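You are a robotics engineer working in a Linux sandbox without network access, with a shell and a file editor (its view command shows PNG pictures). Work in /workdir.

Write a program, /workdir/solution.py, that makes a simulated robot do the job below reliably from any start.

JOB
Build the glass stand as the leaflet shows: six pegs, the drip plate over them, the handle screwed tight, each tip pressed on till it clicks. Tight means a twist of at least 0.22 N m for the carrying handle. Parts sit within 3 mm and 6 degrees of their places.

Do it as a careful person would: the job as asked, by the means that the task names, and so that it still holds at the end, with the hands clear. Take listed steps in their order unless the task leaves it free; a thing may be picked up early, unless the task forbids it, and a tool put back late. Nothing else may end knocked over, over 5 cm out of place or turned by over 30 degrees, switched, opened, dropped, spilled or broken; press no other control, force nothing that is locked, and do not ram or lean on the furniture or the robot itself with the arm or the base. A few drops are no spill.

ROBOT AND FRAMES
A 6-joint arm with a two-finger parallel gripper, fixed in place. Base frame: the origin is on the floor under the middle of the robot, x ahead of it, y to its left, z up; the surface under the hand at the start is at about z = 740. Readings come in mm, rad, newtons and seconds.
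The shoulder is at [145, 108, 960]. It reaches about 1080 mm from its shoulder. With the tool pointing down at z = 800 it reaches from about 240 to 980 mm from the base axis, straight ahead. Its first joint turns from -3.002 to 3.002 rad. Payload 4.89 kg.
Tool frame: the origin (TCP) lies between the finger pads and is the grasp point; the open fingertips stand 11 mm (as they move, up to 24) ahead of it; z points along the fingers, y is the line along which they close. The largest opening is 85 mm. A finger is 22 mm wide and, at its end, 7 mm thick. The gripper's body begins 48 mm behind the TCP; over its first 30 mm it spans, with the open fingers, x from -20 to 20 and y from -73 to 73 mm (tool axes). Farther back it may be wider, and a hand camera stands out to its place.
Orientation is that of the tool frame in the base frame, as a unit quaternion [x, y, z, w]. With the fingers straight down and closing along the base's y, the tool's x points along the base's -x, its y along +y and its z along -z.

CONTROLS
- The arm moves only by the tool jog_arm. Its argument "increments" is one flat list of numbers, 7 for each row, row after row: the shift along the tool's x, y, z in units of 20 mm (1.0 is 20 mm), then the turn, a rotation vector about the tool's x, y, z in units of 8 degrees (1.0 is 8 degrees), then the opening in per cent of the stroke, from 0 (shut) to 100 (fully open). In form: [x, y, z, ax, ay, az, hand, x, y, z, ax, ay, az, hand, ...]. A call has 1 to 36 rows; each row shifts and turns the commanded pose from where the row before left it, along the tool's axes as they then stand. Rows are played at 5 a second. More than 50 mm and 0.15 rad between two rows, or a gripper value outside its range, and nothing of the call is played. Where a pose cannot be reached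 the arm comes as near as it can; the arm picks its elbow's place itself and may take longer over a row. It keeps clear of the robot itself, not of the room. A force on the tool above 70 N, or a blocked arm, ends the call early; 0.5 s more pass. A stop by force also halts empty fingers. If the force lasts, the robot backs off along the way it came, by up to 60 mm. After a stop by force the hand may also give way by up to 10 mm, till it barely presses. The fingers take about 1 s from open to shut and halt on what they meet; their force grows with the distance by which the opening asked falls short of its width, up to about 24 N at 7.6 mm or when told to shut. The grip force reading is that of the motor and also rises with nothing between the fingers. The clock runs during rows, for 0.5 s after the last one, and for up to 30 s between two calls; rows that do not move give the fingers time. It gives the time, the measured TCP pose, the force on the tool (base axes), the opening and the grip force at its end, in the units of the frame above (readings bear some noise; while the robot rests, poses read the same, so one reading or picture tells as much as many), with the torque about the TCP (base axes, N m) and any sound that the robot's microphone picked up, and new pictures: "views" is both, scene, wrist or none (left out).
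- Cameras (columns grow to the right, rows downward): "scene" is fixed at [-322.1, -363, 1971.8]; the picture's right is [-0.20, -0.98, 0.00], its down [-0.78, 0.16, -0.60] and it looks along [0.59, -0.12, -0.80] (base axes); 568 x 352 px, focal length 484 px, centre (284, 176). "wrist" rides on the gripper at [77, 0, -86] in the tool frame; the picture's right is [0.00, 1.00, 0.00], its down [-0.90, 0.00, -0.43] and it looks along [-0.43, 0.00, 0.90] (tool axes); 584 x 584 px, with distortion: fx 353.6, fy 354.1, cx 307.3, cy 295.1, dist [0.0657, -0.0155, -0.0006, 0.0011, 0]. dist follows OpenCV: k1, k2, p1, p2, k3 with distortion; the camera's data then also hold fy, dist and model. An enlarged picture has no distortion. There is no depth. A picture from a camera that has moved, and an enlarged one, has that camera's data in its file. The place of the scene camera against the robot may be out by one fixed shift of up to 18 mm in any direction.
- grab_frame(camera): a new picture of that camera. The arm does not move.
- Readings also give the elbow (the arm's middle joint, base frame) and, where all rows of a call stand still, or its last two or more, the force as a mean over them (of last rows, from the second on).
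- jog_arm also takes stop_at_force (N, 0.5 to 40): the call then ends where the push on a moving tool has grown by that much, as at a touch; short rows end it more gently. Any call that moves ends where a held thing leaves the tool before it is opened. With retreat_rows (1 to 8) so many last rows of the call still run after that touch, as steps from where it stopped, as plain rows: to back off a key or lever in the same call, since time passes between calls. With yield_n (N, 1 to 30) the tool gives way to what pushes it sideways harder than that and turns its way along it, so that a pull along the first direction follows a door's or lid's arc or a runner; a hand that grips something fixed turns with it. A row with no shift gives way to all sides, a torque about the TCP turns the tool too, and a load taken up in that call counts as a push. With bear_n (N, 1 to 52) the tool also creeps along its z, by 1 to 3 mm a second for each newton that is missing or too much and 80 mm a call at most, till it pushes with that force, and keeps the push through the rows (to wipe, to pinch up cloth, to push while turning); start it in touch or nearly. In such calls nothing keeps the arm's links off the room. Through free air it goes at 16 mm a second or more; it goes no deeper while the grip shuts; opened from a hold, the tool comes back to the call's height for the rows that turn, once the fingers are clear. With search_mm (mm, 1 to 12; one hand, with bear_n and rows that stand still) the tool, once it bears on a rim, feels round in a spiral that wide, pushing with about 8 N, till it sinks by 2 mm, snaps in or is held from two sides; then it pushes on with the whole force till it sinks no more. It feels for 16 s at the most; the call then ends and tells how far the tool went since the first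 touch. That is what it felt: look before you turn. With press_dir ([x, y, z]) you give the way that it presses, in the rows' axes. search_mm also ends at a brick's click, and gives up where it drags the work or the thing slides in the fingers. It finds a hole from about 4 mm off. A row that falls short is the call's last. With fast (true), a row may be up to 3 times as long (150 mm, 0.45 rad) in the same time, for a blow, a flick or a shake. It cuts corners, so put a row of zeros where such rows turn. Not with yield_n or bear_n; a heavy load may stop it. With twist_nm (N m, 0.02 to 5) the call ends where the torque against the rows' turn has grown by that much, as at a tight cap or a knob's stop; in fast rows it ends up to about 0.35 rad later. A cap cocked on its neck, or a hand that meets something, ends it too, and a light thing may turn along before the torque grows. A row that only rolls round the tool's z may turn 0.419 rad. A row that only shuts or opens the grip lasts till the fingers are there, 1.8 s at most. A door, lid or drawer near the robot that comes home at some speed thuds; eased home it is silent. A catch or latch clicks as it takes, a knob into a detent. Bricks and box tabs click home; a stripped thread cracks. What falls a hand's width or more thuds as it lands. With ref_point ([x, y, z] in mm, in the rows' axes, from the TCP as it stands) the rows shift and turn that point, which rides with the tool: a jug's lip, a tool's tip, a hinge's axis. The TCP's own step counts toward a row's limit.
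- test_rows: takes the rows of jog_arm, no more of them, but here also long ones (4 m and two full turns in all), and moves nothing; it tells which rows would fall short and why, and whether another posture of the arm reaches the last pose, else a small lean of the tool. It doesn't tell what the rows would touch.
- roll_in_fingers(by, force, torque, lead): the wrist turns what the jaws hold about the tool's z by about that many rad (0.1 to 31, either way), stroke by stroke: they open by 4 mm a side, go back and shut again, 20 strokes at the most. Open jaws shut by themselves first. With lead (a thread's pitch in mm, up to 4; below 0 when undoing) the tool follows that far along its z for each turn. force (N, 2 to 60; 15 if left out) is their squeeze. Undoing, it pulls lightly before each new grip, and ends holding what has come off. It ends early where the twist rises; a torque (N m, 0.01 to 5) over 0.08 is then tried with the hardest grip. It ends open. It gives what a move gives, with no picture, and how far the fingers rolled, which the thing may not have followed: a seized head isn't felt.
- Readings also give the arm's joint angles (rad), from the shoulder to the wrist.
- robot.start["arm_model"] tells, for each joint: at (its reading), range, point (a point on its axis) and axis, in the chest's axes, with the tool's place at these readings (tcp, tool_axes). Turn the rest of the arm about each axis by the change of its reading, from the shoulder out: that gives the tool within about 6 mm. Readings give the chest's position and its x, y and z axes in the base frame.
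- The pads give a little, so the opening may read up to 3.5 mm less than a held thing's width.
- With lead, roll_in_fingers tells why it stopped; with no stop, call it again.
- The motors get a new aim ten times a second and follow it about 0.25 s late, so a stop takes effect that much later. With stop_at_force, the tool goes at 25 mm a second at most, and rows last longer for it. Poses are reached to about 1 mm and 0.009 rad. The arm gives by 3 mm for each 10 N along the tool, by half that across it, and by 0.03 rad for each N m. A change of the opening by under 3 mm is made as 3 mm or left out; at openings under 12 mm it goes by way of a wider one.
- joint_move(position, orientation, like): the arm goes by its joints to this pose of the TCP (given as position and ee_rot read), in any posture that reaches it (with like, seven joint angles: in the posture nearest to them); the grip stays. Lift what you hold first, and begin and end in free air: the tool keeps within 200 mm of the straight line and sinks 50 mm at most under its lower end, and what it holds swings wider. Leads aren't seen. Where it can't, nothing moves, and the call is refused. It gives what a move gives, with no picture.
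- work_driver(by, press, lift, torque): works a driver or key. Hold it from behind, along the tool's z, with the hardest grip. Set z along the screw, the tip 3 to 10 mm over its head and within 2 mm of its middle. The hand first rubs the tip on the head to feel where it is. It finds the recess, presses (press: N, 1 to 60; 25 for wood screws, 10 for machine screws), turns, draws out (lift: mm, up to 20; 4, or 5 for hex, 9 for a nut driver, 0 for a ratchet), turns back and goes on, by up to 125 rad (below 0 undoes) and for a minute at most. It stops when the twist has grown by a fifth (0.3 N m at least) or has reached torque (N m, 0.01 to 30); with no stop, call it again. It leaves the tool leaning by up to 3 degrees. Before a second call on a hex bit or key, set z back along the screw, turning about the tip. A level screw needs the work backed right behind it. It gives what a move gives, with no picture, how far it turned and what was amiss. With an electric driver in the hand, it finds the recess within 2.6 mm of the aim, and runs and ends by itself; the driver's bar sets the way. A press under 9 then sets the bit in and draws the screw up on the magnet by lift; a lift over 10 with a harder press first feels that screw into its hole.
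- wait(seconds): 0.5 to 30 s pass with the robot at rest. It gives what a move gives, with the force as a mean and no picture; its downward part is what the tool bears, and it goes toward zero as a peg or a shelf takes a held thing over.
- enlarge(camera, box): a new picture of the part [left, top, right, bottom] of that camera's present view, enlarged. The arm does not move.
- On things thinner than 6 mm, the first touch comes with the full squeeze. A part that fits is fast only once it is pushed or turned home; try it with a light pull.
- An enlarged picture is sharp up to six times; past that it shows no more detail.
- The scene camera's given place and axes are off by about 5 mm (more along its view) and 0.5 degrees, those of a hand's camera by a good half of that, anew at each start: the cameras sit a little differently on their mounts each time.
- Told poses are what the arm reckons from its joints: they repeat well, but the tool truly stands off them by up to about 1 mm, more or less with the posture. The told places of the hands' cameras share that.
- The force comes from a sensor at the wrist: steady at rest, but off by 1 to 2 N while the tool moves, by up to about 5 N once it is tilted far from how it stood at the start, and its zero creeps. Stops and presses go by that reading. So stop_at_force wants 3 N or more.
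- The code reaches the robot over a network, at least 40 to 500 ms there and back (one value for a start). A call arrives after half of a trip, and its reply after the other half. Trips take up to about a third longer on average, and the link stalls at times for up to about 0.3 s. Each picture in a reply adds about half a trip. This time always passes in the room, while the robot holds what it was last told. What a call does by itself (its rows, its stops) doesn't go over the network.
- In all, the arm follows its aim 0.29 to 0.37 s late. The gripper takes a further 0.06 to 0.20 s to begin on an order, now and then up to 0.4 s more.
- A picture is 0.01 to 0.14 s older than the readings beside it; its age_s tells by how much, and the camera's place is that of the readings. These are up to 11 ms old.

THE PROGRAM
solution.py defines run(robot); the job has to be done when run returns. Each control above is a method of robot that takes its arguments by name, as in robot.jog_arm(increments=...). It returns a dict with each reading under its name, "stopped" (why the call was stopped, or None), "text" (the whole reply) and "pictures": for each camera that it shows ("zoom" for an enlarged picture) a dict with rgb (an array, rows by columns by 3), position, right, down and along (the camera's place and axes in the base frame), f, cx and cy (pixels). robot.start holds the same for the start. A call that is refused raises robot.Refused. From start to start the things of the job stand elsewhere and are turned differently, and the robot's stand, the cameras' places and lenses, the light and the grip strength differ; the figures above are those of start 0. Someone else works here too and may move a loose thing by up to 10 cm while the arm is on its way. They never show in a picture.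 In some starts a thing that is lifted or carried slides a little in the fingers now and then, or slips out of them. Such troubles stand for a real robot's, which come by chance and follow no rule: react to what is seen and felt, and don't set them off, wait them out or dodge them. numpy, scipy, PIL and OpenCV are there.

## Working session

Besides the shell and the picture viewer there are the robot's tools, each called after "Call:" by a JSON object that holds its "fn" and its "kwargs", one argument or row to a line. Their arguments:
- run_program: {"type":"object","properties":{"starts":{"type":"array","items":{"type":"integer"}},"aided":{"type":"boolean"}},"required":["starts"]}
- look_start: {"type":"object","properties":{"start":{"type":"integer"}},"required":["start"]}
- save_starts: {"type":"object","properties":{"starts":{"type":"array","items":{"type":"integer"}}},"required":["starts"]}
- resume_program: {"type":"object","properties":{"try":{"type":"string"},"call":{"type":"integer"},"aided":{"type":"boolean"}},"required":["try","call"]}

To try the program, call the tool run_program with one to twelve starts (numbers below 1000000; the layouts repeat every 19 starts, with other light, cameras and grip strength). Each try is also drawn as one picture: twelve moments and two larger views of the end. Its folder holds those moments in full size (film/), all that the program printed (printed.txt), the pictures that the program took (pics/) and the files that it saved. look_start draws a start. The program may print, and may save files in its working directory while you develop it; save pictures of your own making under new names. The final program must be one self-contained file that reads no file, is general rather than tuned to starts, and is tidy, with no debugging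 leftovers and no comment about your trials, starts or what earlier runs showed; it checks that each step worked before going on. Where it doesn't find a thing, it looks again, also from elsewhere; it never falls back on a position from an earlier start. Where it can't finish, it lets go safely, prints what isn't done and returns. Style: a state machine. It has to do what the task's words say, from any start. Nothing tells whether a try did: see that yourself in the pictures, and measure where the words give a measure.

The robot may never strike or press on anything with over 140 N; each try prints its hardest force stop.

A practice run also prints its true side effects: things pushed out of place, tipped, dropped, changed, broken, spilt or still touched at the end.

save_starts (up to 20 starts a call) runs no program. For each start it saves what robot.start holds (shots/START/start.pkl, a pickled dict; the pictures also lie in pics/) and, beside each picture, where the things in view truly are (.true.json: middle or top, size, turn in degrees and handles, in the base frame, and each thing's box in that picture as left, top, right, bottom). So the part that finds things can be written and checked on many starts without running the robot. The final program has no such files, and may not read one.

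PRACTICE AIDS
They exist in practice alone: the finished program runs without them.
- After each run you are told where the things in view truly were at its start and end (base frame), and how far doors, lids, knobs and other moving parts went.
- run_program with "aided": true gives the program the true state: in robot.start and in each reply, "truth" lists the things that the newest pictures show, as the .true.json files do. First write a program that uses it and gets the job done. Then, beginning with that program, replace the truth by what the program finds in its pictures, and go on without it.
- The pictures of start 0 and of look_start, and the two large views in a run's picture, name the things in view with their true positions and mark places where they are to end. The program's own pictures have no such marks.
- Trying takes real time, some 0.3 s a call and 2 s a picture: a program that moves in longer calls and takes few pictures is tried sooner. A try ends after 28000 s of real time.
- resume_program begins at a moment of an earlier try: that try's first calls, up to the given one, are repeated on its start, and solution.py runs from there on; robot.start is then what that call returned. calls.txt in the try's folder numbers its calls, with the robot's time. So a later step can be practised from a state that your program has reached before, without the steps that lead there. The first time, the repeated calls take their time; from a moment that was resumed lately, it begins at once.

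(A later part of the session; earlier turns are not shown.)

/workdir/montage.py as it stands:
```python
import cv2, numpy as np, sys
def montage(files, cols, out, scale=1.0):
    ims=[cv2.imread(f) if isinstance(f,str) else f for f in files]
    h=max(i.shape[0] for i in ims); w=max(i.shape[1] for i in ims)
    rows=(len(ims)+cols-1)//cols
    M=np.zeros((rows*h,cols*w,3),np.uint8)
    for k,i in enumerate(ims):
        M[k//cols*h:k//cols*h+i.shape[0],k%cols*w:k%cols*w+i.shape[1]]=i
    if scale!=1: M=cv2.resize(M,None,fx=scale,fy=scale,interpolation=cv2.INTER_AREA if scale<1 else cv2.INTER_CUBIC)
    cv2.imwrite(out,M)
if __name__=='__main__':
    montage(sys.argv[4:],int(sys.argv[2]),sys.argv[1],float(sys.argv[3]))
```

```bash
cd /workdir && cat src/g_job.py src/z_dev.py
```

```text
# ---------------------------------------------------------------- the job

class State(Enum):
    LOCATE = "locate"
    CALIBRATE = "calibrate"
    SURVEY = "survey"
    CHOOSE = "choose"
    FETCH = "fetch"
    SET_DOWN = "set_down"
    SET_PEG = "set_peg"
    SET_PLATE = "set_plate"
    SET_HANDLE = "set_handle"
    TIGHTEN = "tighten"
    PRESS_TIP = "press_tip"
    RECOVER = "recover"
    LEAVE = "leave"
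    END = "end"


STEPS = {PEG: State.SET_PEG, PLATE: State.SET_PLATE, HANDLE: State.SET_HANDLE, TIP: State.PRESS_TIP}
OVERVIEW = 360.0
GIVE = 7.0
TIGHT_ENOUGH, TIGHT_AIM = 0.3, 0.42
MOST_TROUBLES = 14


class Job:
    """The state machine. Each state is a method that returns the next state or raises Trouble."""

    def __init__(self, robot):
        self.arm = Arm(robot)
        self.bench = Bench()
        self.planner = Planner(self.arm.linkage, self.bench)
        self.calibrated = False
        self.surveyed_for = None
        self.target = None
        self.aside = False
        self.held = self.hold = self.grip = self.taken_at = None
        self.tight = False
        self.troubles = 0

    def run(self):
        state = State.LOCATE
        while state is not State.END:
            try:
                state = getattr(self, state.value)()
            except (Trouble, self.arm.robot.Refused) as trouble:
                print(f"{state.value}: {trouble}")
                self.troubles += 1
                if state is State.LEAVE:
                    state = State.END
                else:
                    state = State.RECOVER if self.troubles < MOST_TROUBLES else State.LEAVE
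        self.report()

    # Moves that the states share.

    def travel(self, stances, hover=0.0, opening=None):
        """Goes to hover above the first of these stances to which there is a clear way, and returns that one."""
        arm = self.arm
        load = moved(self.held.kind.balls, self.hold) if self.held else np.zeros((0, 4))
        for stance in stances[:12]:
            route = self.planner.route(arm.stance, stance.raised(hover), max(arm.width, opening or 0), load)
            if route and arm.can_follow(route + [stance, stance.raised(-20)]):
                if opening is not None and opening != arm.opening:
                    arm.move(route.pop(0))
                    arm.opening = opening
                arm.move(*route)
                return stance
        raise Trouble("there is no clear way")

    def view_from(self, place, height, yaw, tilt=0.0):
        self.travel([Stance(at_height(place, self.bench.table + height), yaw, tilt)], opening=STROKE)
        return self.arm.look()

    def rise(self):
        self.arm.move(self.arm.stance.at_height(max(self.arm.stance.p[2], self.bench.table + OVERVIEW)))

    def holding(self):
        return self.held is not None and self.arm.width > self.grip.width - GIVE

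    def look_at_hold(self):
        """Measures how the part sits in the fingers. Returns the view and how far its foot had moved."""
        if not self.holding():
            raise Trouble(f"the {self.held.kind.name} has left the fingers")
        kind, view = self.held.kind, self.arm.look()
        doubt = {PLATE: (3, 3, 3, 0.03, 0.03, 0.05), TIP: (3, 0.5, 2, 0, 0, 0)}.get(kind, (2, 0.5, 3, 0.005, 0.05, 0))
        pose, quality = fit_part([view], kind.shape, self.arm.tool @ self.hold, doubt, self.grip.height, (12, 8, 5, 3, 2))
        if quality < 0.8 * kind.least_fit:
            raise Trouble(f"the {kind.name} is not seen in the fingers as it was taken")
        before, self.hold = self.hold, self.arm.tool.inverse() @ pose
        return view, np.linalg.norm(self.hold.p - before.p)

    def bring(self, options, hover):
        """Carries the part to hover above the best of some places, and measures it there.

        The options are (foot, yaw, drawback). Returns the chosen foot, the yaw and the last view.
        """
        stances = [(placing(self.hold, foot, yaw), drawback) for foot, yaw, drawback in options]
        ranked = self.planner.rank(stances, self.grip.opening, self.bench.obstacles(), self.arm.stance.yaw)
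        chosen = self.travel(ranked, hover)
        foot = chosen.pose.apply(self.hold.p)
        for _ in range(3):
            view, slide = self.look_at_hold()
            if slide < 4:
                break
            self.arm.move(placing(self.hold, foot, chosen.yaw).raised(hover), pace=0.5)
        return foot, chosen.yaw, view

    def lower(self, stance, entry, slack):
        """Lowers the part into its seat, which it enters at a height above it, and feels for the way where it snags."""
        arm = self.arm
        arm.settle(stance.raised(entry + 5), self.hold.p)
        for attempt in range(3):
            if attempt:
                arm.bear(12, search_mm=4)
                arm.resume()
            met = arm.feel(stance.p[2] - slack - 3)
            if not self.holding():
                raise Trouble(f"the {self.held.kind.name} has left the fingers")
            if not met:
                raise Trouble(f"the {self.held.kind.name} met no seat")
            if arm.tool.p[2] < stance.p[2] + slack:
                return
        raise Trouble(f"the {self.held.kind.name} did not go down to its seat")

    def let_go(self):
        self.arm.set_opening(self.grip.opening)
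        self.arm.resume()
        self.held = None

    def needed(self):
        """The kind of part that the leaflet's next step takes, or None."""
        return next((kind for kind in STEPS if self.bench.vacant(kind)), None)

    def ranked_grasps(self, thing, built=(), yaw=None):
        ways = grasps(thing, self.bench.table)
        grips = {id(stance): grip for grip, stance, _ in ways}
        ranked = self.planner.rank([way[1:] for way in ways], ways[0][0].opening, self.bench.obstacles(thing, built), yaw)
        return [(grips[id(stance)], stance) for stance in ranked]

    # The states.

    def locate(self):
        """Finds the base from above, first where the scene camera suggests it."""
        bench = self.bench
        self.rise()
        hints = disc_spots([self.arm.look("scene")], Grid((300, 0), 900, 6), "dark", BASE_RADIUS, bench.table + BASE_HEIGHT)
        places = [hint for hint in hints if 350 < np.linalg.norm(hint) < 900]
        for place in places + [600 * heading(angle) for angle in (-0.7, -1.4, 0, 0.7, 1.4)]:
            view = self.view_from(place, OVERVIEW, bearing(place))
            bench.base = find_wheel([view], Grid(place, 400, 3), bench.table, BASE)
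            if bench.base is not None:
                return State.CALIBRATE
        raise Trouble("the base was not found")

    def calibrate(self):
        """Feels the base's height, and fits its place and the camera's seat to views from all round."""
        arm, bench = self.arm, self.bench
        centre, ahead = bench.base.p, bearing(bench.base.p)
        views = [self.view_from(centre + back * heading(ahead + yaw), height, ahead + yaw)
                 for yaw, back, height in ((1.7, 60, 300), (1.7, 0, 180), (-2.0, 0, 180), (-2.0, 60, 300), (0, 0, 180))]
        top = bench.table + BASE_HEIGHT + fingertip(0)
        self.travel([Stance(at_height(centre + 38 * heading(ahead), top + 15), ahead)], opening=0)
        if not arm.feel(top - 12, force=4, step=2):
            raise Trouble("the base was not felt")
        bench.table = arm.tool.p[2] - fingertip(0) - BASE_HEIGHT
        pose, quality = fit_part(views, BASE.shape, Pose(at_height(centre, bench.table), bench.base.R), (5, 5, 0, 0, 0, 0.05),
                                 spans=(12, 8, 5, 3, 2), mount_doubt=(2.5, 2.5, 4, 0.004, 0.004, 0.004))
        if quality < 0.6:
            raise Trouble("the views of the base do not agree")
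        bench.base, arm.mount, self.calibrated = pose, views[0].mount, True
        return State.SURVEY

    def survey(self):
        """Looks over the table and the stand; while a part is missing, from further places too."""
        bench, views = self.bench, []
        ahead, reach = bearing(bench.base.p), np.linalg.norm(bench.base.p[:2])
        rounds = [[(reach - 30, angle, 1) for angle in (0.42, 0.08, -0.26, -0.6)],
                  [(reach + 90, angle, -1) for angle in (-0.5, -0.15, 0.2, 0.55)],
                  [(reach - 170, angle, 1) for angle in (0.8, 0.25, -0.35, -0.95)]]
        for stations in rounds:
            views += [self.view_from(radius * heading(ahead + angle), OVERVIEW, ahead + angle + way * math.pi / 2)
                      for radius, angle, way in stations]
            bench.inspect(views)
            bench.chart([view.copy() for view in views])
            if not bench.missing():
                break
        self.tight &= not bench.vacant(HANDLE)
        self.surveyed_for = self.needed()
        return State.CHOOSE

    def choose(self):
        """Picks the next part, by the leaflet's order."""
        bench, kind = self.bench, self.needed()
        if bench.fitted[HANDLE] and not self.tight:
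            return State.TIGHTEN
        if kind is not self.surveyed_for:
            return State.SURVEY
        if kind is None:
            return State.LEAVE
        parts = [thing for thing in bench.loose if thing.kind is kind]
        if not parts:
            raise Trouble(f"no {kind.name} was found")
        self.target = min(parts, key=lambda thing: apart(thing.middle, bench.base.p))
        self.aside = not self.target.upright
        return State.FETCH

    def fetch(self):
        """Looks at the part from close above, takes it and checks the grip."""
        arm, thing = self.arm, self.target
        for _ in range(3):
            ways = self.ranked_grasps(thing, yaw=arm.stance.yaw)
            if not ways:
                raise Trouble(f"there is no room to take the {thing.kind.name}")
            stance = self.travel([stance for _, stance in ways], ways[0][0].hover, ways[0][0].opening)
            grip = next(grip for grip, way in ways if way is stance)
            pose, quality = fit_resting([arm.look()], thing.kind, thing.pose, spans=(14, 8, 5, 3, 2))
            if quality < thing.kind.least_fit:
                raise Trouble(f"the {thing.kind.name} is no longer where it was seen")
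            shift = apart(pose.at(grip.height), thing.pose.at(grip.height))
            thing.pose = pose
            if shift < 4:
                break
        stance = min((way for other, way, _ in grasps(thing, self.bench.table) if other == grip),
                     key=lambda way: np.abs(way.angles - stance.angles).sum())
        arm.settle(stance.raised(min(grip.hover, 42)), UP * grip.depth)
        if arm.feel(stance.p[2], step=5) and arm.tool.p[2] > stance.p[2] + 3:
            raise Trouble(f"the fingers met something on their way to the {thing.kind.name}")
        arm.set_opening(0)
        if not -GIVE < arm.width - grip.width < 2:
            raise Trouble(f"the fingers closed to {arm.width:.1f} mm on the {thing.kind.name}")
        self.bench.loose.remove(thing)
        self.held, self.grip, self.taken_at = thing, grip, stance
        self.hold = arm.tool.inverse() @ thing.pose
        if thing.kind is not PLATE:
            axis = unit(self.hold.axis * [1, 0, 1])
            self.hold = Pose(self.hold.at(grip.height) * [1, 0, 1] - axis * grip.height,
                             np.column_stack([np.cross([0, 1, 0], axis), [0, 1, 0], axis]))
        return State.SET_DOWN if self.aside else STEPS[thing.kind]

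    def set_down(self):
        """Stands the part on a free place of the table, to take it anew from above."""
        arm, bench, thing = self.arm, self.bench, self.held
        balls = bench.obstacles()
        spots = [at_height(spot, bench.table) for spot in bench.free_spots if 480 < np.linalg.norm(spot) < 820]
        spots = [spot for spot in spots if ball_gap(np.array([[*spot, 0]]), balls * [1, 1, 0, 1] + [0, 0, bench.table, 0]) > 70]
        spots = sorted(spots, key=lambda spot: apart(spot, arm.tool.p))[:60:3]
        outward = 0 if self.hold.axis[0] < 0 else math.pi
        options = [(spot, yaw, apart(spot, arm.tool.p) / 60 + 2 * abs(wrap(yaw + outward - bearing(spot))))
                   for spot in spots for yaw in yaws_at(spot, math.pi / 6)
                   if abs(wrap(yaw + outward - bearing(spot))) < 1.7
                   and np.linalg.norm(placing(self.hold, spot, yaw).pose.at(-250)[:2]) > 400]
        foot, yaw, _ = self.bring(options, 45)
        stance = placing(self.hold, foot, yaw)
        arm.move(stance.raised(10), pace=0.5)
        if not arm.feel(stance.p[2] - 10, force=4, step=2) or arm.tool.p[2] > stance.p[2] + 8:
            raise Trouble(f"the {thing.kind.name} did not come down on the table")
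        thing.pose = Pose.upright(at_height(arm.tool.apply(self.hold.p), bench.table))
        self.grip.opening = 60
        self.let_go()
        bench.loose.append(thing)
        return State.CHOOSE

    def set_peg(self):
        bench = self.bench
        place = max(bench.vacant(PEG), key=lambda place: apart(bench.seat(PEG, place).p, self.taken_at.p))
        seat = bench.seat(PEG, place).p
        _, yaw, _ = self.bring([(seat, yaw, 0) for yaw in yaws_at(seat)], PEG_SPIGOT + 25)
        self.lower(placing(self.hold, seat, yaw), PEG_SPIGOT, 6)
        self.let_go()
        bench.fitted[PEG].add(place)
        return State.CHOOSE

    def set_plate(self):
        seat = self.bench.seat(PLATE, 0)

        def aligned():
            return bearing(seat.R[:, 0]) - bearing(Stance(UP, 0).pose.R @ self.hold.R[:, 0])

        entry = PEG_TOP - PLATE_SEAT
        _, yaw, _ = self.bring([(seat.p, yaw, 0) for yaw in yaws_at(seat.p, SIXTH, aligned())], entry + 15)
        self.lower(placing(self.hold, seat.p, yaw + wrap(aligned() - yaw, SIXTH)), entry, 4)
        self.let_go()
        self.bench.fitted[PLATE].add(0)
        return State.CHOOSE

    def set_handle(self):
        start = self.bench.seat(HANDLE, 0).at(THREAD_LENGTH)
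        entry = STUD_HEIGHT - HANDLE_SEAT - THREAD_LENGTH
        _, yaw, _ = self.bring([(start, yaw, 0) for yaw in yaws_at(start) if yaw > bearing(start) + 1], entry + 25)
        self.lower(placing(self.hold, start, yaw), entry, 3.5)
        self.bench.fitted[HANDLE].add(0)
        return State.TIGHTEN

    def twist(self):
        return self.arm.reply["wrist_torque"][2]

    def tighten(self):
        """Turns the handle stroke by stroke till it bites, then in small steps up to the twist wanted."""
        arm, grip = self.arm, UPRIGHT_GRIPS[HANDLE]
        knob = self.bench.seat(HANDLE, 0).at(grip.height + grip.depth + 2)
        swing = arm.reply["joint angles"][0] if self.held else bearing(knob) - 0.25
        wound, unwound = swing + 2.6, swing - 2.3
        for _ in range(9):
            if self.held is None:
                self.take_knob(Stance(knob, wound))
            rest, start = self.rest_twist, arm.stance
            bitten = arm.play(start.line_to(Stance(start.p, unwound, start.tilt), 1, 0.2), bear_n=4, twist_nm=0.15)
            arm.resume()
            if bitten:
                for _ in range(12):
                    arm.play([Stance(arm.stance.p, arm.stance.yaw - 0.05, arm.stance.tilt)] * 2)
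                    if self.twist() - rest > TIGHT_AIM:
                        break
                self.tight = self.twist() - rest > TIGHT_ENOUGH
            self.let_go()
            if self.tight:
                return State.CHOOSE
        raise Trouble("the handle does not get tight")

    rest_twist = 0.0

    def take_knob(self, stance):
        arm, grip = self.arm, UPRIGHT_GRIPS[HANDLE]
        if apart(arm.stance.p, stance.p) > 6 or arm.opening < grip.opening:
            self.travel([stance], grip.hover, grip.opening)
            arm.feel(stance.p[2])
        arm.settle(stance, np.zeros(3))
        self.rest_twist = self.twist()
        arm.set_opening(0)
        if not -5 < arm.width - grip.width < 2:
            raise Trouble("the handle's knob is not between the fingers")
        self.held, self.grip = Thing(HANDLE, self.bench.seat(HANDLE, 0)), grip
        self.hold = arm.tool.inverse() @ self.held.pose

    def press_tip(self):
        arm, bench = self.arm, self.bench
        place = max(bench.vacant(TIP), key=lambda place: np.linalg.norm(bench.seat(TIP, place).p[:2]))
        seat = bench.seat(TIP, place).p
        outward = bearing(seat - bench.base.p)
        entry = PEG_TOP - TIP_SEAT
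        _, yaw, view = self.bring([(seat, yaw, 4 * abs(wrap(yaw - outward))) for yaw in yaws_at(seat)], entry + 45)
        stance = placing(self.hold, seat, yaw)
        self.lower(stance, entry, 12)
        for force in (15, 24, 34):
            arm.play(arm.stance.line_to(arm.stance.at_height(stance.p[2] - 0.3 * force), 2, 1) + [arm.stance.at_height(stance.p[2] - 0.3 * force)] * 2)
            if "snap" in arm.reply["text"] or "click" in arm.reply["text"]:
                break
        else:
            raise Trouble("the tip did not click")
        arm.move(arm.stance.at_height(arm.tool.p[2]))
        self.let_go()
        bench.fitted[TIP].add(place)
        return State.CHOOSE

    def put_back(self):
        """Lays what the fingers still hold where it was taken from, or opens them if they hold nothing."""
        arm = self.arm
        arm.resume()
        if self.holding() and not (self.held.kind is HANDLE and self.bench.fitted[HANDLE]):
            self.travel([self.taken_at], 45)
            arm.feel(self.taken_at.p[2] - 5, step=3)
        arm.set_opening(max(arm.opening, min(arm.width + 18, STROKE)))
        self.held = None
        self.rise()

    def recover(self):
        self.put_back()
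        if self.bench.base is None:
            return State.LOCATE
        return State.SURVEY if self.calibrated else State.CALIBRATE

    def leave(self):
        self.put_back()
        return State.END

    def report(self):
        left = [f"{len(self.bench.vacant(kind))} x {kind.name}" for kind in STEPS if self.bench.vacant(kind)]
        if self.bench.fitted[HANDLE] and not self.tight:
            left.append("tightening the handle")
        print("Not done: " + ", ".join(left) + "." if left else "The glass stand is built.")


def run(robot):
    Job(robot).run()


# ================= DEV ONLY =================
import pickle, traceback, time
np.set_printoptions(suppress=True, precision=2, linewidth=200)
LOG = open('log.txt', 'w', buffering=1)
def log(*a): print(*a, file=LOG)
class Spy:
    def __init__(s, r): s.r = r; s.start = r.start; s.Refused = r.Refused; s.n = 0; s.truth = None; s.clock = 0; s.rec = []
    def __getattr__(s, name):
        def call(**k):
            s.n += 1
            o = getattr(s.r, name)(**k)
            s.clock = o.get('clock', s.clock)
            skip = ('clock','position','ee_rot','contact_force','wrist_torque','grip_width','gripper_force','joint angles','elbow','chest','joints allow','truth','mean force')
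            txt = ' ; '.join(l for l in o['text'].split('\n') if not l.startswith(skip))[:330]
            opts = {a: b for a, b in k.items() if a not in ('increments', 'press_dir')}
            if name == 'jog_arm':
                log(f"  #{s.n} [{s.clock}] {len(k['increments'])//7}r g{k['increments'][-1]:.0f} {opts or ''} p{o['position']} F{o['contact_force']} Tz{o['wrist_torque'][2]} w{o['grip_width']} j6 {o['joint angles'][-1]} {txt.replace('the commanded pose now lies on the row','').replace('the force on the tool changed by as much as was asked','touch')}")
            elif name == 'test_rows':
                if 'would fall short' in o['text'][:20]: log(f"  #{s.n} TEST {txt}")
            elif name == 'grab_frame':
                s.truth = o.get('truth'); log(f"  #{s.n} pic")
                pic = dict(o['pictures'][k['camera']]); pic.pop('rgb'); s.rec.append(dict(n=s.n, cam=k['camera'], pic=pic, truth=s.truth, p=JOB.arm.tool.p, R=JOB.arm.tool.R, w=JOB.arm.width, mount=JOB.arm.mount, state=STATE[0], hold=None if JOB.held is None else (JOB.held.kind.name, JOB.hold.p, JOB.hold.R)))
            else: log(f"  #{s.n} {name} {opts} {txt}")
            return o
        return call
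NAMES = {PEG: 'chrome peg', PLATE: 'drip plate', HANDLE: 'carrying handle', TIP: 'peg tip', BASE: 'glass stand base'}
STATE = ['']
def near(kind, pose):
    T = [t for t in SPY.truth or [] if t['name'] == NAMES[kind]]
    if not T: return ''
    c = pose.at(31 if kind is BASE else kind.length / 2); t = min(T, key=lambda t: np.linalg.norm(c - t['centre']))
    return f"err{c - t['centre']} tilt {math.degrees(pose.lean):.1f}/{t['tilt']}"
def wrap_state(name):
    f = getattr(Job, name)
    def g(self):
        STATE[0] = name; t = time.process_time()
        if name != 'choose': log(f"== {name} #{SPY.n} [{SPY.clock}]", self.target.kind.name + str(self.target.middle.round()) if name == 'fetch' else '')
        try: r = f(self)
        except Trouble as e: log('!! TROUBLE', name, e); raise
        except SPY.Refused as e: log('!! REFUSED', name, e); raise
        b = self.bench
        if name == 'calibrate': log('  table', round(b.table, 2), 'base', b.base.p, near(BASE, b.base), 'mount', self.arm.mount[:3], self.arm.mount[3:] * 1000)
        if name == 'survey': log('  fitted', {k.name: sorted(v) for k, v in b.fitted.items()}, 'loose', [(t.kind.name, *t.middle.round().astype(int).tolist(), round(math.degrees(t.pose.lean))) for t in b.loose], 'missing', [k.name for k in b.missing()], 'cpu', round(time.process_time() - t, 1))
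        return r
    setattr(Job, name, g)
for st in State:
    if st is not State.END: wrap_state(st.value)
_fit = fit_part
def fit_part(views, pieces, guess, *a, **k):
    pose, q = _fit(views, pieces, guess, *a, **k)
    kind = next((kd for kd in NAMES if kd.shape is pieces), None)
    if STATE[0] not in ('survey', 'locate'):
        h = JOB.arm.tool.inverse() @ pose
        log(f"  fit {kind.name if kind else '?'} q{q:.2f} d{pose.p - guess.p} tool{h.p} ax{h.axis[:2] * 1000}", near(kind, pose) if kind else '')
    return pose, q
def run(robot):
    global JOB, SPY
    SPY = Spy(robot); JOB = Job(SPY)
    try: JOB.run()
    except Exception: traceback.print_exc(); log(traceback.format_exc())
    finally: pickle.dump(SPY.rec, open('rec.pkl', 'wb'))
    log('END troubles', JOB.troubles, 'calls', SPY.n, 'clock', SPY.clock, 'cpu', round(time.process_time()))
```

```bash
cd /workdir && cat dev.py fin.py lg.sh && ls runs | tail -30
```

```text
import sys,glob,pickle,json,math,os,time
import numpy as np, cv2
from montage import montage
np.set_printoptions(suppress=True,precision=2,linewidth=200)
for f in sorted(glob.glob('/workdir/src/[a-y]_*.py')): exec(compile(open(f).read(),f,'exec'))
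RUNS=sorted(glob.glob('/workdir/runs/01[01]_start*'))
def raw(d,n): return pickle.load(open(f'{d}/{n}.pkl','rb'))
def lv(d,n,mount=None,w=85):
    r=raw(d,n); tool=Pose(r['p'],r['R'])
    hid=[tool.apply(b) for b in hand_cover(w)] if 'hand_cover' in globals() and 'dist' in r['pic'] else []
    v=View(r['pic'],mount,hid); v.rgb=r['pic']['rgb']; v.tool=tool; v.truth=r['truth']; return v
def th(v,name): return [t for t in v.truth if t['name']==name]
def draw(v,pose,pieces,size=300,pad=12,free=False):
    pts=np.vstack([s for _,_,s,_ in outline(v,pose,pieces)]); lo=pts.min(0)-pad; hi=pts.max(0)+pad; c=(lo+hi)/2; h=(hi-lo).max()/2; k=size/(2*h)
    M=np.array([[k,0,size/2-k*c[0]],[0,k,size/2-k*c[1]]])
    src=v.rgb[...,::-1].copy()
    if free: src[v.free==0,2]=160
    im=cv2.warpAffine(src,M,(size,size),flags=cv2.INTER_CUBIC)
    for p in pts: cv2.circle(im,tuple(np.rint((p-c)*k+size/2).astype(int)),1,(0,0,255),-1)
    return im
def resid(v,pose,pieces,span=2):
    out=[]
    for piece,local,spots,normals in outline(v,pose,pieces):
        o,s,seen=find_edges(v,piece,spots,normals,span); k=seen&(s>0.03)
        depth=np.linalg.norm(pose.apply(local)-v.camera.p,axis=1)
        out.append((o*depth/v.focal[0])[k])
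    return out
def scene(d):
    st=pickle.load(open(f'{d}/start.pkl','rb')); v=View(st['pictures']['scene']); v.rgb=st['pictures']['scene']['rgb']; v.truth=st.get('truth'); return v
def show(m,lo=0,hi=1):
    im=np.clip((np.nan_to_num(m.astype(float),nan=lo)-lo)/(hi-lo)*255,0,255).astype(np.uint8); im=cv2.cvtColor(im,cv2.COLOR_GRAY2BGR); im[np.isnan(m.astype(float))]=(90,0,0); return im[::-1].copy()
from PIL import Image
def recs(d): return pickle.load(open(f'/workdir/runs/{d}/rec.pkl','rb'))
def picfile(d,n):
    fs=sorted((f for f in glob.glob(f'/workdir/runs/{d}/pics/*.png') if not os.path.basename(f).startswith('000')),key=lambda f:int(os.path.basename(f).split('_')[0]))
    ns=[r['n'] for r in recs(d)]; return fs[len(fs)-len(ns)+ns.index(n)]
def rv(d,n,mount=None):
    r=next(r for r in recs(d) if r['n']==n); pic=dict(r['pic']); pic['rgb']=np.array(Image.open(picfile(d,n)).convert('RGB'))
    tool=Pose(r['p'],r['R']); v=View(pic,r['mount'] if mount is None else mount,[tool.apply(b) for b in hand_cover(r['w'])]) if r['cam']=='wrist' else View(pic)
    v.rgb=pic['rgb']; v.tool=tool; v.truth=r['truth']; v.rec=r; return v
def linkage(d):
    st=pickle.load(open(f"/workdir/shots/{int(d.split('start')[1])%19}/start.pkl",'rb'))
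    class R: start=st
    return Arm(R).linkage
def bench_at(d,n):
    """bench as of the last survey before call n"""
    import re
    txt=open(f'/workdir/runs/{d}/log.txt').read(); m=re.search(r'table ([\d.]+) base \[(.*?)\]',txt)
    b=Bench(); b.table=float(m.group(1)); p=np.array(m.group(2).split(),float)
    cal=[rv(d,r['n']) for r in recs(d) if r['state']=='calibrate']
    b.base=find_wheel(cal[:1],Grid(p,200,3),b.table,BASE); b.base.p=p
    groups=[];prev=None
    for r in recs(d):
        if r['n']>n: break
        if r['state']=='survey':
            if prev!='survey' or len(groups[-1])>=4 and r['n']-groups[-1][-1]>4: groups.append([])
            groups[-1].append(r['n'])
        prev=r['state']
    for g in (groups[:1]+groups[1:][-1:]):
        vs=[rv(d,k) for k in g]; b.inspect(vs); b.chart([v.copy() for v in vs])
    b.views=vs
    return b
import sys,glob,pickle,re,numpy as np
for d in sorted(sum((glob.glob(f'/workdir/runs/{a}') for a in sys.argv[1:]),[])):
    try: R=pickle.load(open(d+'/rec.pkl','rb'))
    except Exception as e: print(d,e); continue
    txt=open(d+'/log.txt').read(); out=''
    T=[t for r in R[-4:] for t in r['truth'] or []]
    for nm in ('peg tip','chrome peg','drip plate','carrying handle'):
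        u={tuple(np.round(np.array(t['centre'])/20)):t for t in T if t['name']==nm}
        out+=f" {nm.split()[-1]} "+','.join(f"{t['tilt']}" for t in u.values())
    seg=''.join(re.findall(r'== tighten.*?(?=\n==)',txt,re.S)); tz=[float(x) for x in re.findall(r'Tz(-?[\d.]+)',seg)]
    print(d.split('/')[-1],out,'| Tz',tz[-9:],'|',re.findall(r'END.*',txt))
#!/bin/bash
# lg.sh run pattern before after
grep -m${5:-1} -B$3 -A$4 "$2" runs/$1/log.txt | sed "s/'stop_at_force'/saf/; s/; the commanded pose is now the measured one//; s/; 's line, as far along as the tool got//; s/'bear_n'/bear/; s/stopped in row/st/" | cut -c1-${W:-200}
011_start107
011_start108
011_start109
011_start113
012_start19
012_start21
013_start39
013_start41
013_start42
013_start43
013_start44
013_start45
013_start46
013_start47
014_start48
014_start49
014_start50
014_start51
014_start52
014_start53
014_start54
014_start55
014_start56
014_start62
014_start63
014_start64
015_start53
016_start48
016_start50
016_start56
```

View /workdir/start0/pics/000_scene.png

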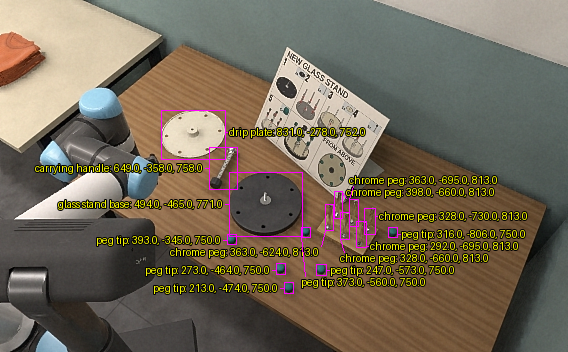

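```bash
cd /workdir && W=190 ./lg.sh 014_start50 "== set_plate" 0 14; echo; W=190 ./lg.sh 014_start50 "== press_tip" 0 14; echo; W=170 ./lg.sh 014_start50 "== set_handle" 0 18; grep -h END runs/014_*/log.txt; ls -la --time-style=full-iso runs/014_start48 | head -20
```

```text
== set_plate #148 [268.7] 
  #150 [274.3] 21r g0  p[494.3, -394.2, 925.0] F[-0.1, -0.1, -1.8] Tz0.0 w36.0 j6 -1.232 
  #151 pic
  fit drip plate q0.79 d[-0.32  0.09  0.78] tool[ 0.73 -0.1  28.25] ax[5.28 2.42] err[-0.38  0.5   0.75] tilt 0.6/0
  #152 [276.2] 2r g0  p[495.4, -394.5, 914.4] F[0.0, -0.1, -1.5] Tz0.0 w36.0 j6 -1.227 
  #153 [283.5] 32r g0 {saf: 5} p[495.0, -394.5, 794.7] F[-1.7, 3.2, 3.7] Tz0.03 w36.0 j6 -1.227 st 32: touch
  #154 [285.3] 2r g71  p[495.0, -394.5, 794.7] F[-0.6, 0.1, -0.6] Tz-0.01 w60.5 j6 -1.227 
== survey #154 [285.3] 
  #156 [287.6] 5r g71  p[495.0, -394.5, 899.8] F[-0.5, 0.4, -0.8] Tz-0.02 w60.5 j6 -1.227 
  #157 [291.6] 15r g100  p[582.8, -151.0, 1099.0] F[0.4, 0.3, -0.4] Tz-0.02 w85.2 j6 -1.848 
  #158 pic
  #160 [295.7] 12r g100  p[499.3, -336.9, 1099.7] F[0.1, -0.1, 0.6] Tz-0.01 w85.2 j6 -1.876 
  #161 pic
  #163 [299.9] 12r g100  p[358.3, -484.4, 1099.6] F[-0.3, -0.1, 0.6] Tz-0.01 w85.2 j6 -1.897 
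  #164 pic

== press_tip #256 [537.0] 
  #258 [543.0] 23r g0  p[582.1, -417.8, 953.9] F[0.2, 0.4, -0.3] Tz-0.01 w21.2 j6 -0.616 
  #259 pic
  fit tip q0.82 d[-0.   -0.1   0.66] tool[ 0.03 -0.1  26.48] ax[2.49 0.  ] err[-0.04  0.13 -0.08] tilt 0.1/1
  #260 [545.3] 4r g0  p[582.1, -418.2, 913.0] F[-0.6, 0.4, 0.6] Tz-0.01 w24.0 j6 -0.616 
  #261 [546.6] 2r g0  p[581.9, -417.2, 913.0] F[0.0, -0.3, 0.1] Tz0.0 w24.5 j6 -0.616 
  #262 [548.6] 9r g0 {saf: 5} p[581.4, -417.8, 900.4] F[-1.4, 0.5, -1.9] Tz0.0 w24.5 j6 -0.616 st 6: touch
  #263 [551.2] 8r g0  p[581.2, -417.3, 894.3] F[-0.9, 0.1, 8.6] Tz-0.01 w24.5 j6 -0.616 heard: snap
  #264 [552.6] 2r g0  p[581.1, -417.3, 894.3] F[-0.9, -0.1, -1.8] Tz-0.02 w24.5 j6 -0.616 
  #265 [554.4] 2r g52  p[581.5, -417.5, 894.9] F[-1.0, -0.4, 0.1] Tz-0.02 w44.0 j6 -0.611 
== fetch #265 [554.4] tip[ 372. -248.  750.]
  #267 [560.4] 23r g52  p[371.8, -247.4, 816.9] F[-1.1, -0.2, 0.5] Tz-0.02 w43.5 j6 -0.747 
  #268 pic
  fit tip q1.00 d[-0.83  0.78  0.  ] tool[ 0.29  0.33 77.14] ax[ 1.98 -0.26] err[0.45 0.01 0.26] tilt 0.0/0
  #269 [562.3] 2r g52  p[372.1, -246.4, 809.1] F[-0.6, 0.4, 0.0] Tz-0.01 w43.5 j6 -0.747 

== set_handle #193 [354.6] 
  #195 [362.8] 34r g0  p[495.3, -394.0, 971.2] F[0.0, -0.1, -0.4] Tz0.02 w36.0 j6 -1.489 
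  #196 pic
  fit handle q0.53 d[ 0.12 -1.05  0.67] tool[  0.6   -0.97 144.06] ax[5.81 4.41] err[-0.28 -1.07  0.64] tilt 0.4/0
  #197 [364.8] 3r g0  p[495.0, -393.4, 950.5] F[-0.5, -0.2, -1.0] Tz-0.02 w36.0 j6 -1.485 
  #198 [366.2] 2r g0  p[496.1, -393.0, 950.1] F[-0.8, 0.1, -1.2] Tz0.0 w36.0 j6 -1.484 
  #199 [368.1] 5r g0 {saf: 5} p[494.1, -394.2, 939.2] F[-6.6, -1.1, -1.9] Tz-0.02 w36.0 j6 -1.485 st 5: touch
== tighten #199 [368.1] 
  #200 [373.2] 19r g0 {bear: 4, 'twist_nm': 0.15} p[494.4, -394.1, 938.5] F[-7.2, -1.9, 2.2] Tz0.04 w36.0 j6 2.286 
  #201 [375.9] 2r g71  p[494.3, -394.1, 938.5] F[0.0, -0.3, 0.2] Tz0.0 w60.5 j6 2.288 
  #202 [384.1] 36r g71  p[496.6, -393.1, 937.1] F[-0.5, 0.3, 0.8] Tz0.0 w60.5 j6 -1.255 
  #203 [389.1] 20r g71  p[496.9, -393.1, 937.1] F[0.4, -0.2, -0.3] Tz-0.01 w60.5 j6 -2.599 
  #204 [390.5] 2r g71  p[492.8, -395.3, 937.2] F[-0.4, 0.3, -0.4] Tz0.0 w60.5 j6 -2.608 
  #205 [391.8] 2r g71  p[495.0, -394.7, 937.2] F[-0.4, 0.0, 0.0] Tz0.0 w60.5 j6 -2.604 
  #206 [393.8] 2r g0  p[494.2, -394.9, 937.4] F[-2.9, -0.2, 0.4] Tz-0.01 w35.2 j6 -2.604 
  #207 [399.8] 25r g0 {bear: 4, 'twist_nm': 0.15} p[495.0, -394.2, 936.5] F[-1.5, 2.1, 2.6] Tz0.02 w35.2 j6 2.295 
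  #208 [402.0] 2r g71  p[494.9, -394.2, 936.5] F[0.3, -0.1, -0.4] Tz-0.01 w60.0 j6 2.295 
  #209 [410.1] 36r g71  p[495.2, -394.6, 935.3] F[0.4, 0.0, 0.1] Tz0.0 w60.0 j6 -1.255 
  #210 [415.1] 20r g71  p[495.4, -394.4, 935.1] F[-0.5, 0.7, -0.6] Tz-0.01 w60.0 j6 -2.601 
END troubles 0 calls 366 clock 700.0 cpu 15
END troubles 1 calls 399 clock 718.1 cpu 18
END troubles 0 calls 363 clock 747.8 cpu 15
END troubles 0 calls 351 clock 664.4 cpu 14
END troubles 0 calls 365 clock 655.4 cpu 15
END troubles 14 calls 466 clock 792.9 cpu 47
END troubles 6 calls 531 clock 1145.2 cpu 29
END troubles 0 calls 369 clock 704.8 cpu 15
END troubles 0 calls 361 clock 752.1 cpu 15
END troubles 0 calls 363 clock 690.8 cpu 15
END troubles 0 calls 368 clock 820.2 cpu 15
END troubles 14 calls 456 clock 854.6 cpu 34
total 1744
drwxr-xr-x  4 agent agent    4096 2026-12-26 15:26:26.499497688 +0000 .
drwxr-xr-x 50 agent agent    4096 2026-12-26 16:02:36.263589205 +0000 ..
-rw-r--r--  1 agent agent    7431 1970-01-01 00:00:00.000000000 +0000 calls.txt
drwxr-xr-x  2 agent agent    4096 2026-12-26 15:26:26.463497687 +0000 film
-rw-r--r--  1 agent agent 1486685 1970-01-01 00:00:00.000000000 +0000 film.png
-rw-r--r--  1 agent agent   31475 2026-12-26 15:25:58.583496511 +0000 log.txt
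drwxr-xr-x  2 agent agent    4096 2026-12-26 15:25:56.109582307 +0000 pics
-rw-r--r--  1 agent agent      26 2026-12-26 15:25:58.580581065 +0000 printed.txt
-rw-r--r--  1 agent agent  163226 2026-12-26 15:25:58.583496511 +0000 rec.pkl
-rw-r--r--  1 agent agent   68217 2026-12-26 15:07:30.312646730 +0000 solution.py
```

```bash
cd /workdir && grep -h "TROUBLE\|REFUSED" runs/01[234]_*/log.txt | sort | uniq -c | sort -rn | head -30; grep -c "search_mm" runs/014_*/log.txt; tail -42 runs/016_start50/log.txt | cut -c1-220
```

```text
     49 !! TROUBLE fetch there is no clear way
     18 !! TROUBLE fetch there is no room to take the handle
     10 !! TROUBLE set_down the handle did not come down on the table
     10 !! TROUBLE fetch there is no room to take the tip
      6 !! TROUBLE set_down there is no clear way
      5 !! TROUBLE fetch the peg is no longer where it was seen
      3 !! TROUBLE recover the arm did not get where it was sent (out of reach)
      3 !! TROUBLE press_tip the tip did not click
      1 !! TROUBLE set_down the handle is not seen in the fingers as it was taken
      1 !! TROUBLE set_down the arm did not get where it was sent (stopped in row 6: the held thing left the tool; the commanded pose is now the measured one)
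      1 !! TROUBLE set_down the arm did not get where it was sent (out of reach)
      1 !! TROUBLE recover the arm did not get where it was sent (stopped in row 6: the held thing left the tool; the commanded pose is now the measured one)
      1 !! TROUBLE fetch the tip is no longer where it was seen
      1 !! TROUBLE fetch the handle is no longer where it was seen
      1 !! TROUBLE fetch the fingers closed to 20.0 mm on the tip
      1 !! TROUBLE fetch the fingers closed to 0.0 mm on the handle
      1 !! TROUBLE choose no handle was found
runs/014_start48/log.txt:0
runs/014_start49/log.txt:4
runs/014_start50/log.txt:0
runs/014_start51/log.txt:0
runs/014_start52/log.txt:1
runs/014_start53/log.txt:1
runs/014_start54/log.txt:10
runs/014_start55/log.txt:0
runs/014_start56/log.txt:1
runs/014_start62/log.txt:0
runs/014_start63/log.txt:3
runs/014_start64/log.txt:1
  #29 pic
  #31 [60.1] 12r g100  p[498.6, -337.6, 1099.9] F[0.2, 0.0, -0.2] Tz-0.02 w85.2 j6 -1.888 
  #32 pic
  #34 [64.2] 12r g100  p[358.0, -485.0, 1099.3] F[-0.1, 0.9, 0.4] Tz0.0 w85.2 j6 -1.897 
  #35 pic
  #37 [68.3] 12r g100  p[175.9, -576.2, 1098.9] F[0.3, 0.1, 0.3] Tz-0.01 w85.2 j6 -1.899 
  #38 pic
  fitted {'peg': [], 'drip plate': [], 'handle': [], 'tip': []} loose [('drip plate', 654, -159, 752, 0), ('peg', 400, -590, 813, 0), ('peg', 364, -554, 813, 0), ('peg', 329, -590, 813, 0), ('peg', 293, -625, 813, 0), ('
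== fetch #38 [68.3] tip[ 444. -711.  750.]
  #40 [74.0] 2r g100  p[175.9, -576.2, 1099.0] F[0.3, 0.2, 0.3] Tz0.0 w85.2 j6 -1.899 
  #41 [78.6] 18r g52  p[444.8, -711.9, 818.0] F[0.7, -0.2, 0.3] Tz0.0 w44.5 j6 -0.979 
  #42 pic
  fit tip q1.00 d[-0.65  0.84  0.  ] tool[ 1.84  1.43 78.33] ax[-1.98  0.26] err[ 0.55 -0.06  0.16] tilt 0.0/0
  #43 [80.5] 2r g52  p[444.3, -711.3, 809.7] F[-0.6, 0.0, 1.1] Tz-0.02 w44.5 j6 -0.979 
  #44 [81.9] 2r g52  p[443.8, -709.0, 808.7] F[-0.3, 0.0, -0.1] Tz0.0 w44.5 j6 -0.979 
  #45 [83.2] 2r g52  p[443.1, -710.5, 808.7] F[-0.5, 0.1, -1.1] Tz-0.01 w44.5 j6 -0.981 
  #46 [86.0] 9r g52 {'stop_at_force': 5} p[443.3, -710.4, 767.0] F[0.3, 0.5, -0.1] Tz0.02 w44.5 j6 -0.981 
  #47 [88.0] 2r g0  p[443.3, -710.3, 767.4] F[0.5, 0.4, 1.5] Tz0.01 w21.5 j6 -0.981 
  #48 [89.6] 3r g0  p[443.4, -710.3, 801.6] F[0.3, 0.3, -0.5] Tz-0.02 w21.5 j6 -0.981 
  #49 [91.6] 2r g52  p[443.4, -710.3, 801.5] F[0.1, 0.5, 0.0] Tz-0.01 w44.5 j6 -0.981 
  #50 [93.6] 5r g52  p[443.2, -709.9, 916.3] F[0.4, -0.4, -0.3] Tz-0.03 w44.5 j6 -0.981 
  #51 pic
  #53 [98.2] 14r g52  p[413.1, -755.3, 817.2] F[-0.3, 0.3, -0.4] Tz0.01 w44.5 j6 -0.223 
  #54 pic
  #56 [104.5] 23r g52  p[413.1, -755.1, 866.8] F[-0.1, 0.4, 0.0] Tz-0.01 w44.5 j6 -1.824 
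  #57 pic
== fetch #57 [104.5] tip[ 212. -550.  750.]
  #59 [110.6] 21r g52  p[212.2, -550.5, 815.9] F[-1.6, 0.3, 0.7] Tz0.0 w44.5 j6 -2.066 
  #60 pic
  fit tip q1.00 d[-0.5   0.42  0.  ] tool[-0.22  1.25 76.23] ax[ 0.52 -1.93] err[ 0.8  -0.46  0.16] tilt 0.0/0
  #61 [112.5] 2r g52  p[211.8, -549.7, 808.9] F[0.0, -0.4, 0.0] Tz0.01 w44.5 j6 -2.068 
  #62 [115.3] 9r g52 {'stop_at_force': 5} p[211.6, -549.5, 765.9] F[0.0, -0.1, -0.3] Tz0.01 w44.5 j6 -2.059 
  #63 [117.0] 2r g0  p[211.6, -549.5, 765.8] F[-0.2, -0.1, -0.2] Tz0.02 w21.5 j6 -2.059 
  #64 [119.0] 4r g0  p[211.7, -549.1, 826.0] F[-0.8, -0.1, -0.4] Tz-0.01 w21.5 j6 -2.059 
  #65 [120.4] 2r g52  p[211.8, -549.1, 825.9] F[-0.7, 0.1, -0.6] Tz-0.01 w44.5 j6 -2.059 
  #66 [122.3] 5r g52  p[211.7, -549.0, 916.0] F[0.2, 0.0, -0.9] Tz-0.01 w44.5 j6 -2.059 
  #67 pic
== fetch #67 [122.3] tip[ 152. -516.  750.]
  #69 [126.0] 9r g52  p[151.8, -516.7, 816.5] F[-0.1, -0.3, 0.4] Tz-0.01 w44.5 j6 -2.173 
  #70 pic
  fit tip q0.27 d[-0.29 -2.69  0.  ] tool[ 1.28 -1.69 76.84] ax[ 0.51 -1.93] err[54.57 29.05  0.16] tilt 0.0/0
!! TROUBLE fetch the tip is no longer where it was seen
```

```bash
cd /workdir && sed -n 200,210p runs/014_start50/calls.txt | cut -c1-300; python3 fin.py '014_*'; ls runs/014_start50; cat t35.py | head -40
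```

```text
200 373.2 s jog_arm
201 375.9 s jog_arm
202 384.1 s jog_arm
203 389.1 s jog_arm
204 390.5 s jog_arm
205 391.8 s jog_arm
206 393.8 s jog_arm
207 399.8 s jog_arm
208 402.0 s jog_arm
209 410.1 s jog_arm
210 415.1 s jog_arm
014_start48  tip 0,0,0,0,0,0 peg 0,0,0,0,0,0 plate 0 handle 0 | Tz [0.01, 0.03, -0.02, -0.23, 0.29, 0.34, 0.43, 0.5, 0.0] | ['END troubles 0 calls 366 clock 700.0 cpu 15']
014_start49  tip 0,5,0,0,2,1 peg 0,0,0,0,0,0 plate 0 handle 0 | Tz [-0.02, -0.02, 0.0, -0.14, 0.18, 0.24, 0.34, 0.4, -0.01] | ['END troubles 1 calls 399 clock 718.1 cpu 18']
014_start50  tip 0,1,1,0,0,1 peg 0,0,0,0,0,0 plate 0 handle 0 | Tz [0.0, -0.13, 0.14, 0.23, 0.26, 0.36, 0.41, 0.48, -0.01] | ['END troubles 0 calls 363 clock 747.8 cpu 15']
014_start51  tip 0,1,1,0,1,0 peg 0,0,0,0,0,0 plate 0 handle 0 | Tz [0.0, 0.0, 0.0, 0.03, -0.24, 0.28, 0.35, 0.43, 0.0] | ['END troubles 0 calls 351 clock 664.4 cpu 14']
014_start52  tip 0,1,1,1,0,2 peg 0,0,0,0,0,0 plate 0 handle 0 | Tz [0.0, 0.0, -0.01, 0.0, -0.26, 0.27, 0.39, 0.5, 0.02] | ['END troubles 0 calls 365 clock 655.4 cpu 15']
014_start53  tip 0,0,0,0,0,0 peg 0,0,0,0,0,0 plate 0 handle 90 | Tz [] | ['END troubles 14 calls 466 clock 792.9 cpu 47']
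014_start54  tip 6,0,1,1,0,1 peg 0,0,0,0,0,0 plate 0 handle 0 | Tz [0.0, -0.05, -0.15, 0.19, 0.21, 0.32, 0.39, 0.45, 0.02] | ['END troubles 6 calls 531 clock 1145.2 cpu 29']
014_start55  tip 0,1,1,1,0,0 peg 0,0,0,0,0,0 plate 0 handle 0 | Tz [-0.21, 0.21, 0.28, 0.33, 0.37, 0.27, 0.39, 0.48, -0.01] | ['END troubles 0 calls 369 clock 704.8 cpu 15']
014_start56  tip 0,0,1,0,0,0 peg 0,0,0,0,0,0 plate 0 handle 0 | Tz [-0.01, 0.0, -0.01, -0.21, 0.27, 0.32, 0.41, 0.5, 0.0] | ['END troubles 0 calls 361 clock 752.1 cpu 15']
014_start62  tip 0,0,2,0,0,0 peg 0,0,0,0,0,0 plate 0 handle 0 | Tz [0.0, 0.05, 0.02, 0.02, 0.01, 0.04, -0.46, 0.59, 0.02] | ['END troubles 0 calls 363 clock 690.8 cpu 15']
014_start63  tip 0,0,3,1,0,2 peg 0,0,0,0,0,0 plate 0 handle 0 | Tz [0.01, 0.01, -0.01, -0.24, 0.28, 0.33, 0.38, 0.5, 0.01] | ['END troubles 0 calls 368 clock 820.2 cpu 15']
014_start64  tip 0,0,0,0,0,0 peg 0,0,0,0,0,0 plate 0 handle 0 | Tz [0.0, -0.01, 0.0, -0.18, 0.25, 0.31, 0.36, 0.46, 0.01] | ['END troubles 14 calls 456 clock 854.6 cpu 34']
calls.txt
film
film.png
log.txt
pics
printed.txt
rec.pkl
solution.py
from dev import *
import re
K={'peg':PEG,'drip plate':PLATE,'handle':HANDLE,'tip':TIP}
res=[];ims=[]
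for d in sorted(os.path.basename(x) for x in glob.glob('runs/01[234]_*')):
    txt=open(f'runs/{d}/log.txt').read(); m=re.search(r'table ([\d.]+) base \[(.*?)\]',txt); p=np.array(m.group(2).split(),float)
    R=recs(d); mount=R[-1]['mount']; cal=[rv(d,r['n'],mount) for r in R if r['state']=='calibrate']
    b=Bench(); b.table=p[2]; g=find_wheel(cal[:1],Grid(p,200,3),b.table,BASE); g.p=p; base0,_=fit_part(cal,BASE.shape,g,(1,1,0,0,0,0.05)); 
    for r in R:
        if r['state'] not in('set_peg','set_handle','press_tip'): continue
        b.base=base0; v=rv(d,r['n']); k=K[r['hold'][0]]; held=v.tool@Pose(r['hold'][1],r['hold'][2])
        near=lambda nm,pt: min([np.linalg.norm(np.array(t['centre'])-pt) for t in r['truth'] if t['name']==nm],default=99)
        b.fitted[PEG]={i for i in range(6) if k is not PEG or near('chrome peg',b.seat(PEG,i).at(68))<12}
        b.fitted[PLATE]=set() if k is PEG else {0}; b.fitted[TIP]={i for i in range(6) if near('peg tip',b.seat(TIP,i).at(10))<12}
        for pc in k.shape:
            if pc.solid: v.hide(held.apply(pc.points*[1.25,1.25,1]))
        t0=time.time(); pose,q=fit_part([v],b.stand_shape(),base0,(3,3,0,0,0,0.03),spans=(12,8,5,3,2))
        pl=min(range(6),key=lambda i:apart(b.seat(PEG,i).p,held.p)); loc=np.zeros(3) if k is HANDLE else HOLES[pl]
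        e=(pose.apply(loc)-base0.apply(loc))@v.tool.R
        tp=[np.array(t['centre']) for t in r['truth'] if t['name']=='chrome peg' and apart(t['centre'],pose.apply(loc))<5 and t['centre'][2]<816]
        et=(pose.apply(loc)-tp[0])@v.tool.R if tp else np.full(3,np.nan)
        if k is TIP and len(ims)<8 and len(res)%7==0:
            im=v.rgb[...,::-1].copy(); im[v.free==0,2]=120
            for pc,_,sp,nr in outline(v,pose,b.stand_shape()):
                o,st,se=find_edges(v,pc,sp,nr,2)
                for a,oo,ss in zip(sp[se],o[se],st[se]): cv2.circle(im,tuple(np.rint(a).astype(int)),2,(0,255,0) if abs(oo)<1.2 and ss>0.024 else (0,0,255),-1)
            ims.append(im[:420])
        res.append((d,r['n'],k.name,q,e[0],e[1],et[0],et[1],time.time()-t0))
pickle.dump(res,open('/tmp/res.pkl','wb'))
moved_=('49','54','63','64')
for k in ('peg','handle','tip'):
    A=np.array([x[3:] for x in res if x[2]==k and (k=='peg' or x[0][-2:] not in moved_)]); print(k,len(A),'mean',np.nanmean(A,0),'sd',np.nanstd(A,0),'minq',A[:,0].min(),'max',np.abs(A[:,1:3]).max(0))
cv2.imwrite('/tmp/m.png',np.vstack([np.hstack(ims[:3]),np.hstack(ims[3:6])]))
for x in res[:0]:
    if x[0][-2:] in moved_ and x[2]!='peg' or x[3]<0.5 or max(abs(x[4]),abs(x[5]))>1.3: print(x[:3],np.array(x[3:8]))
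```

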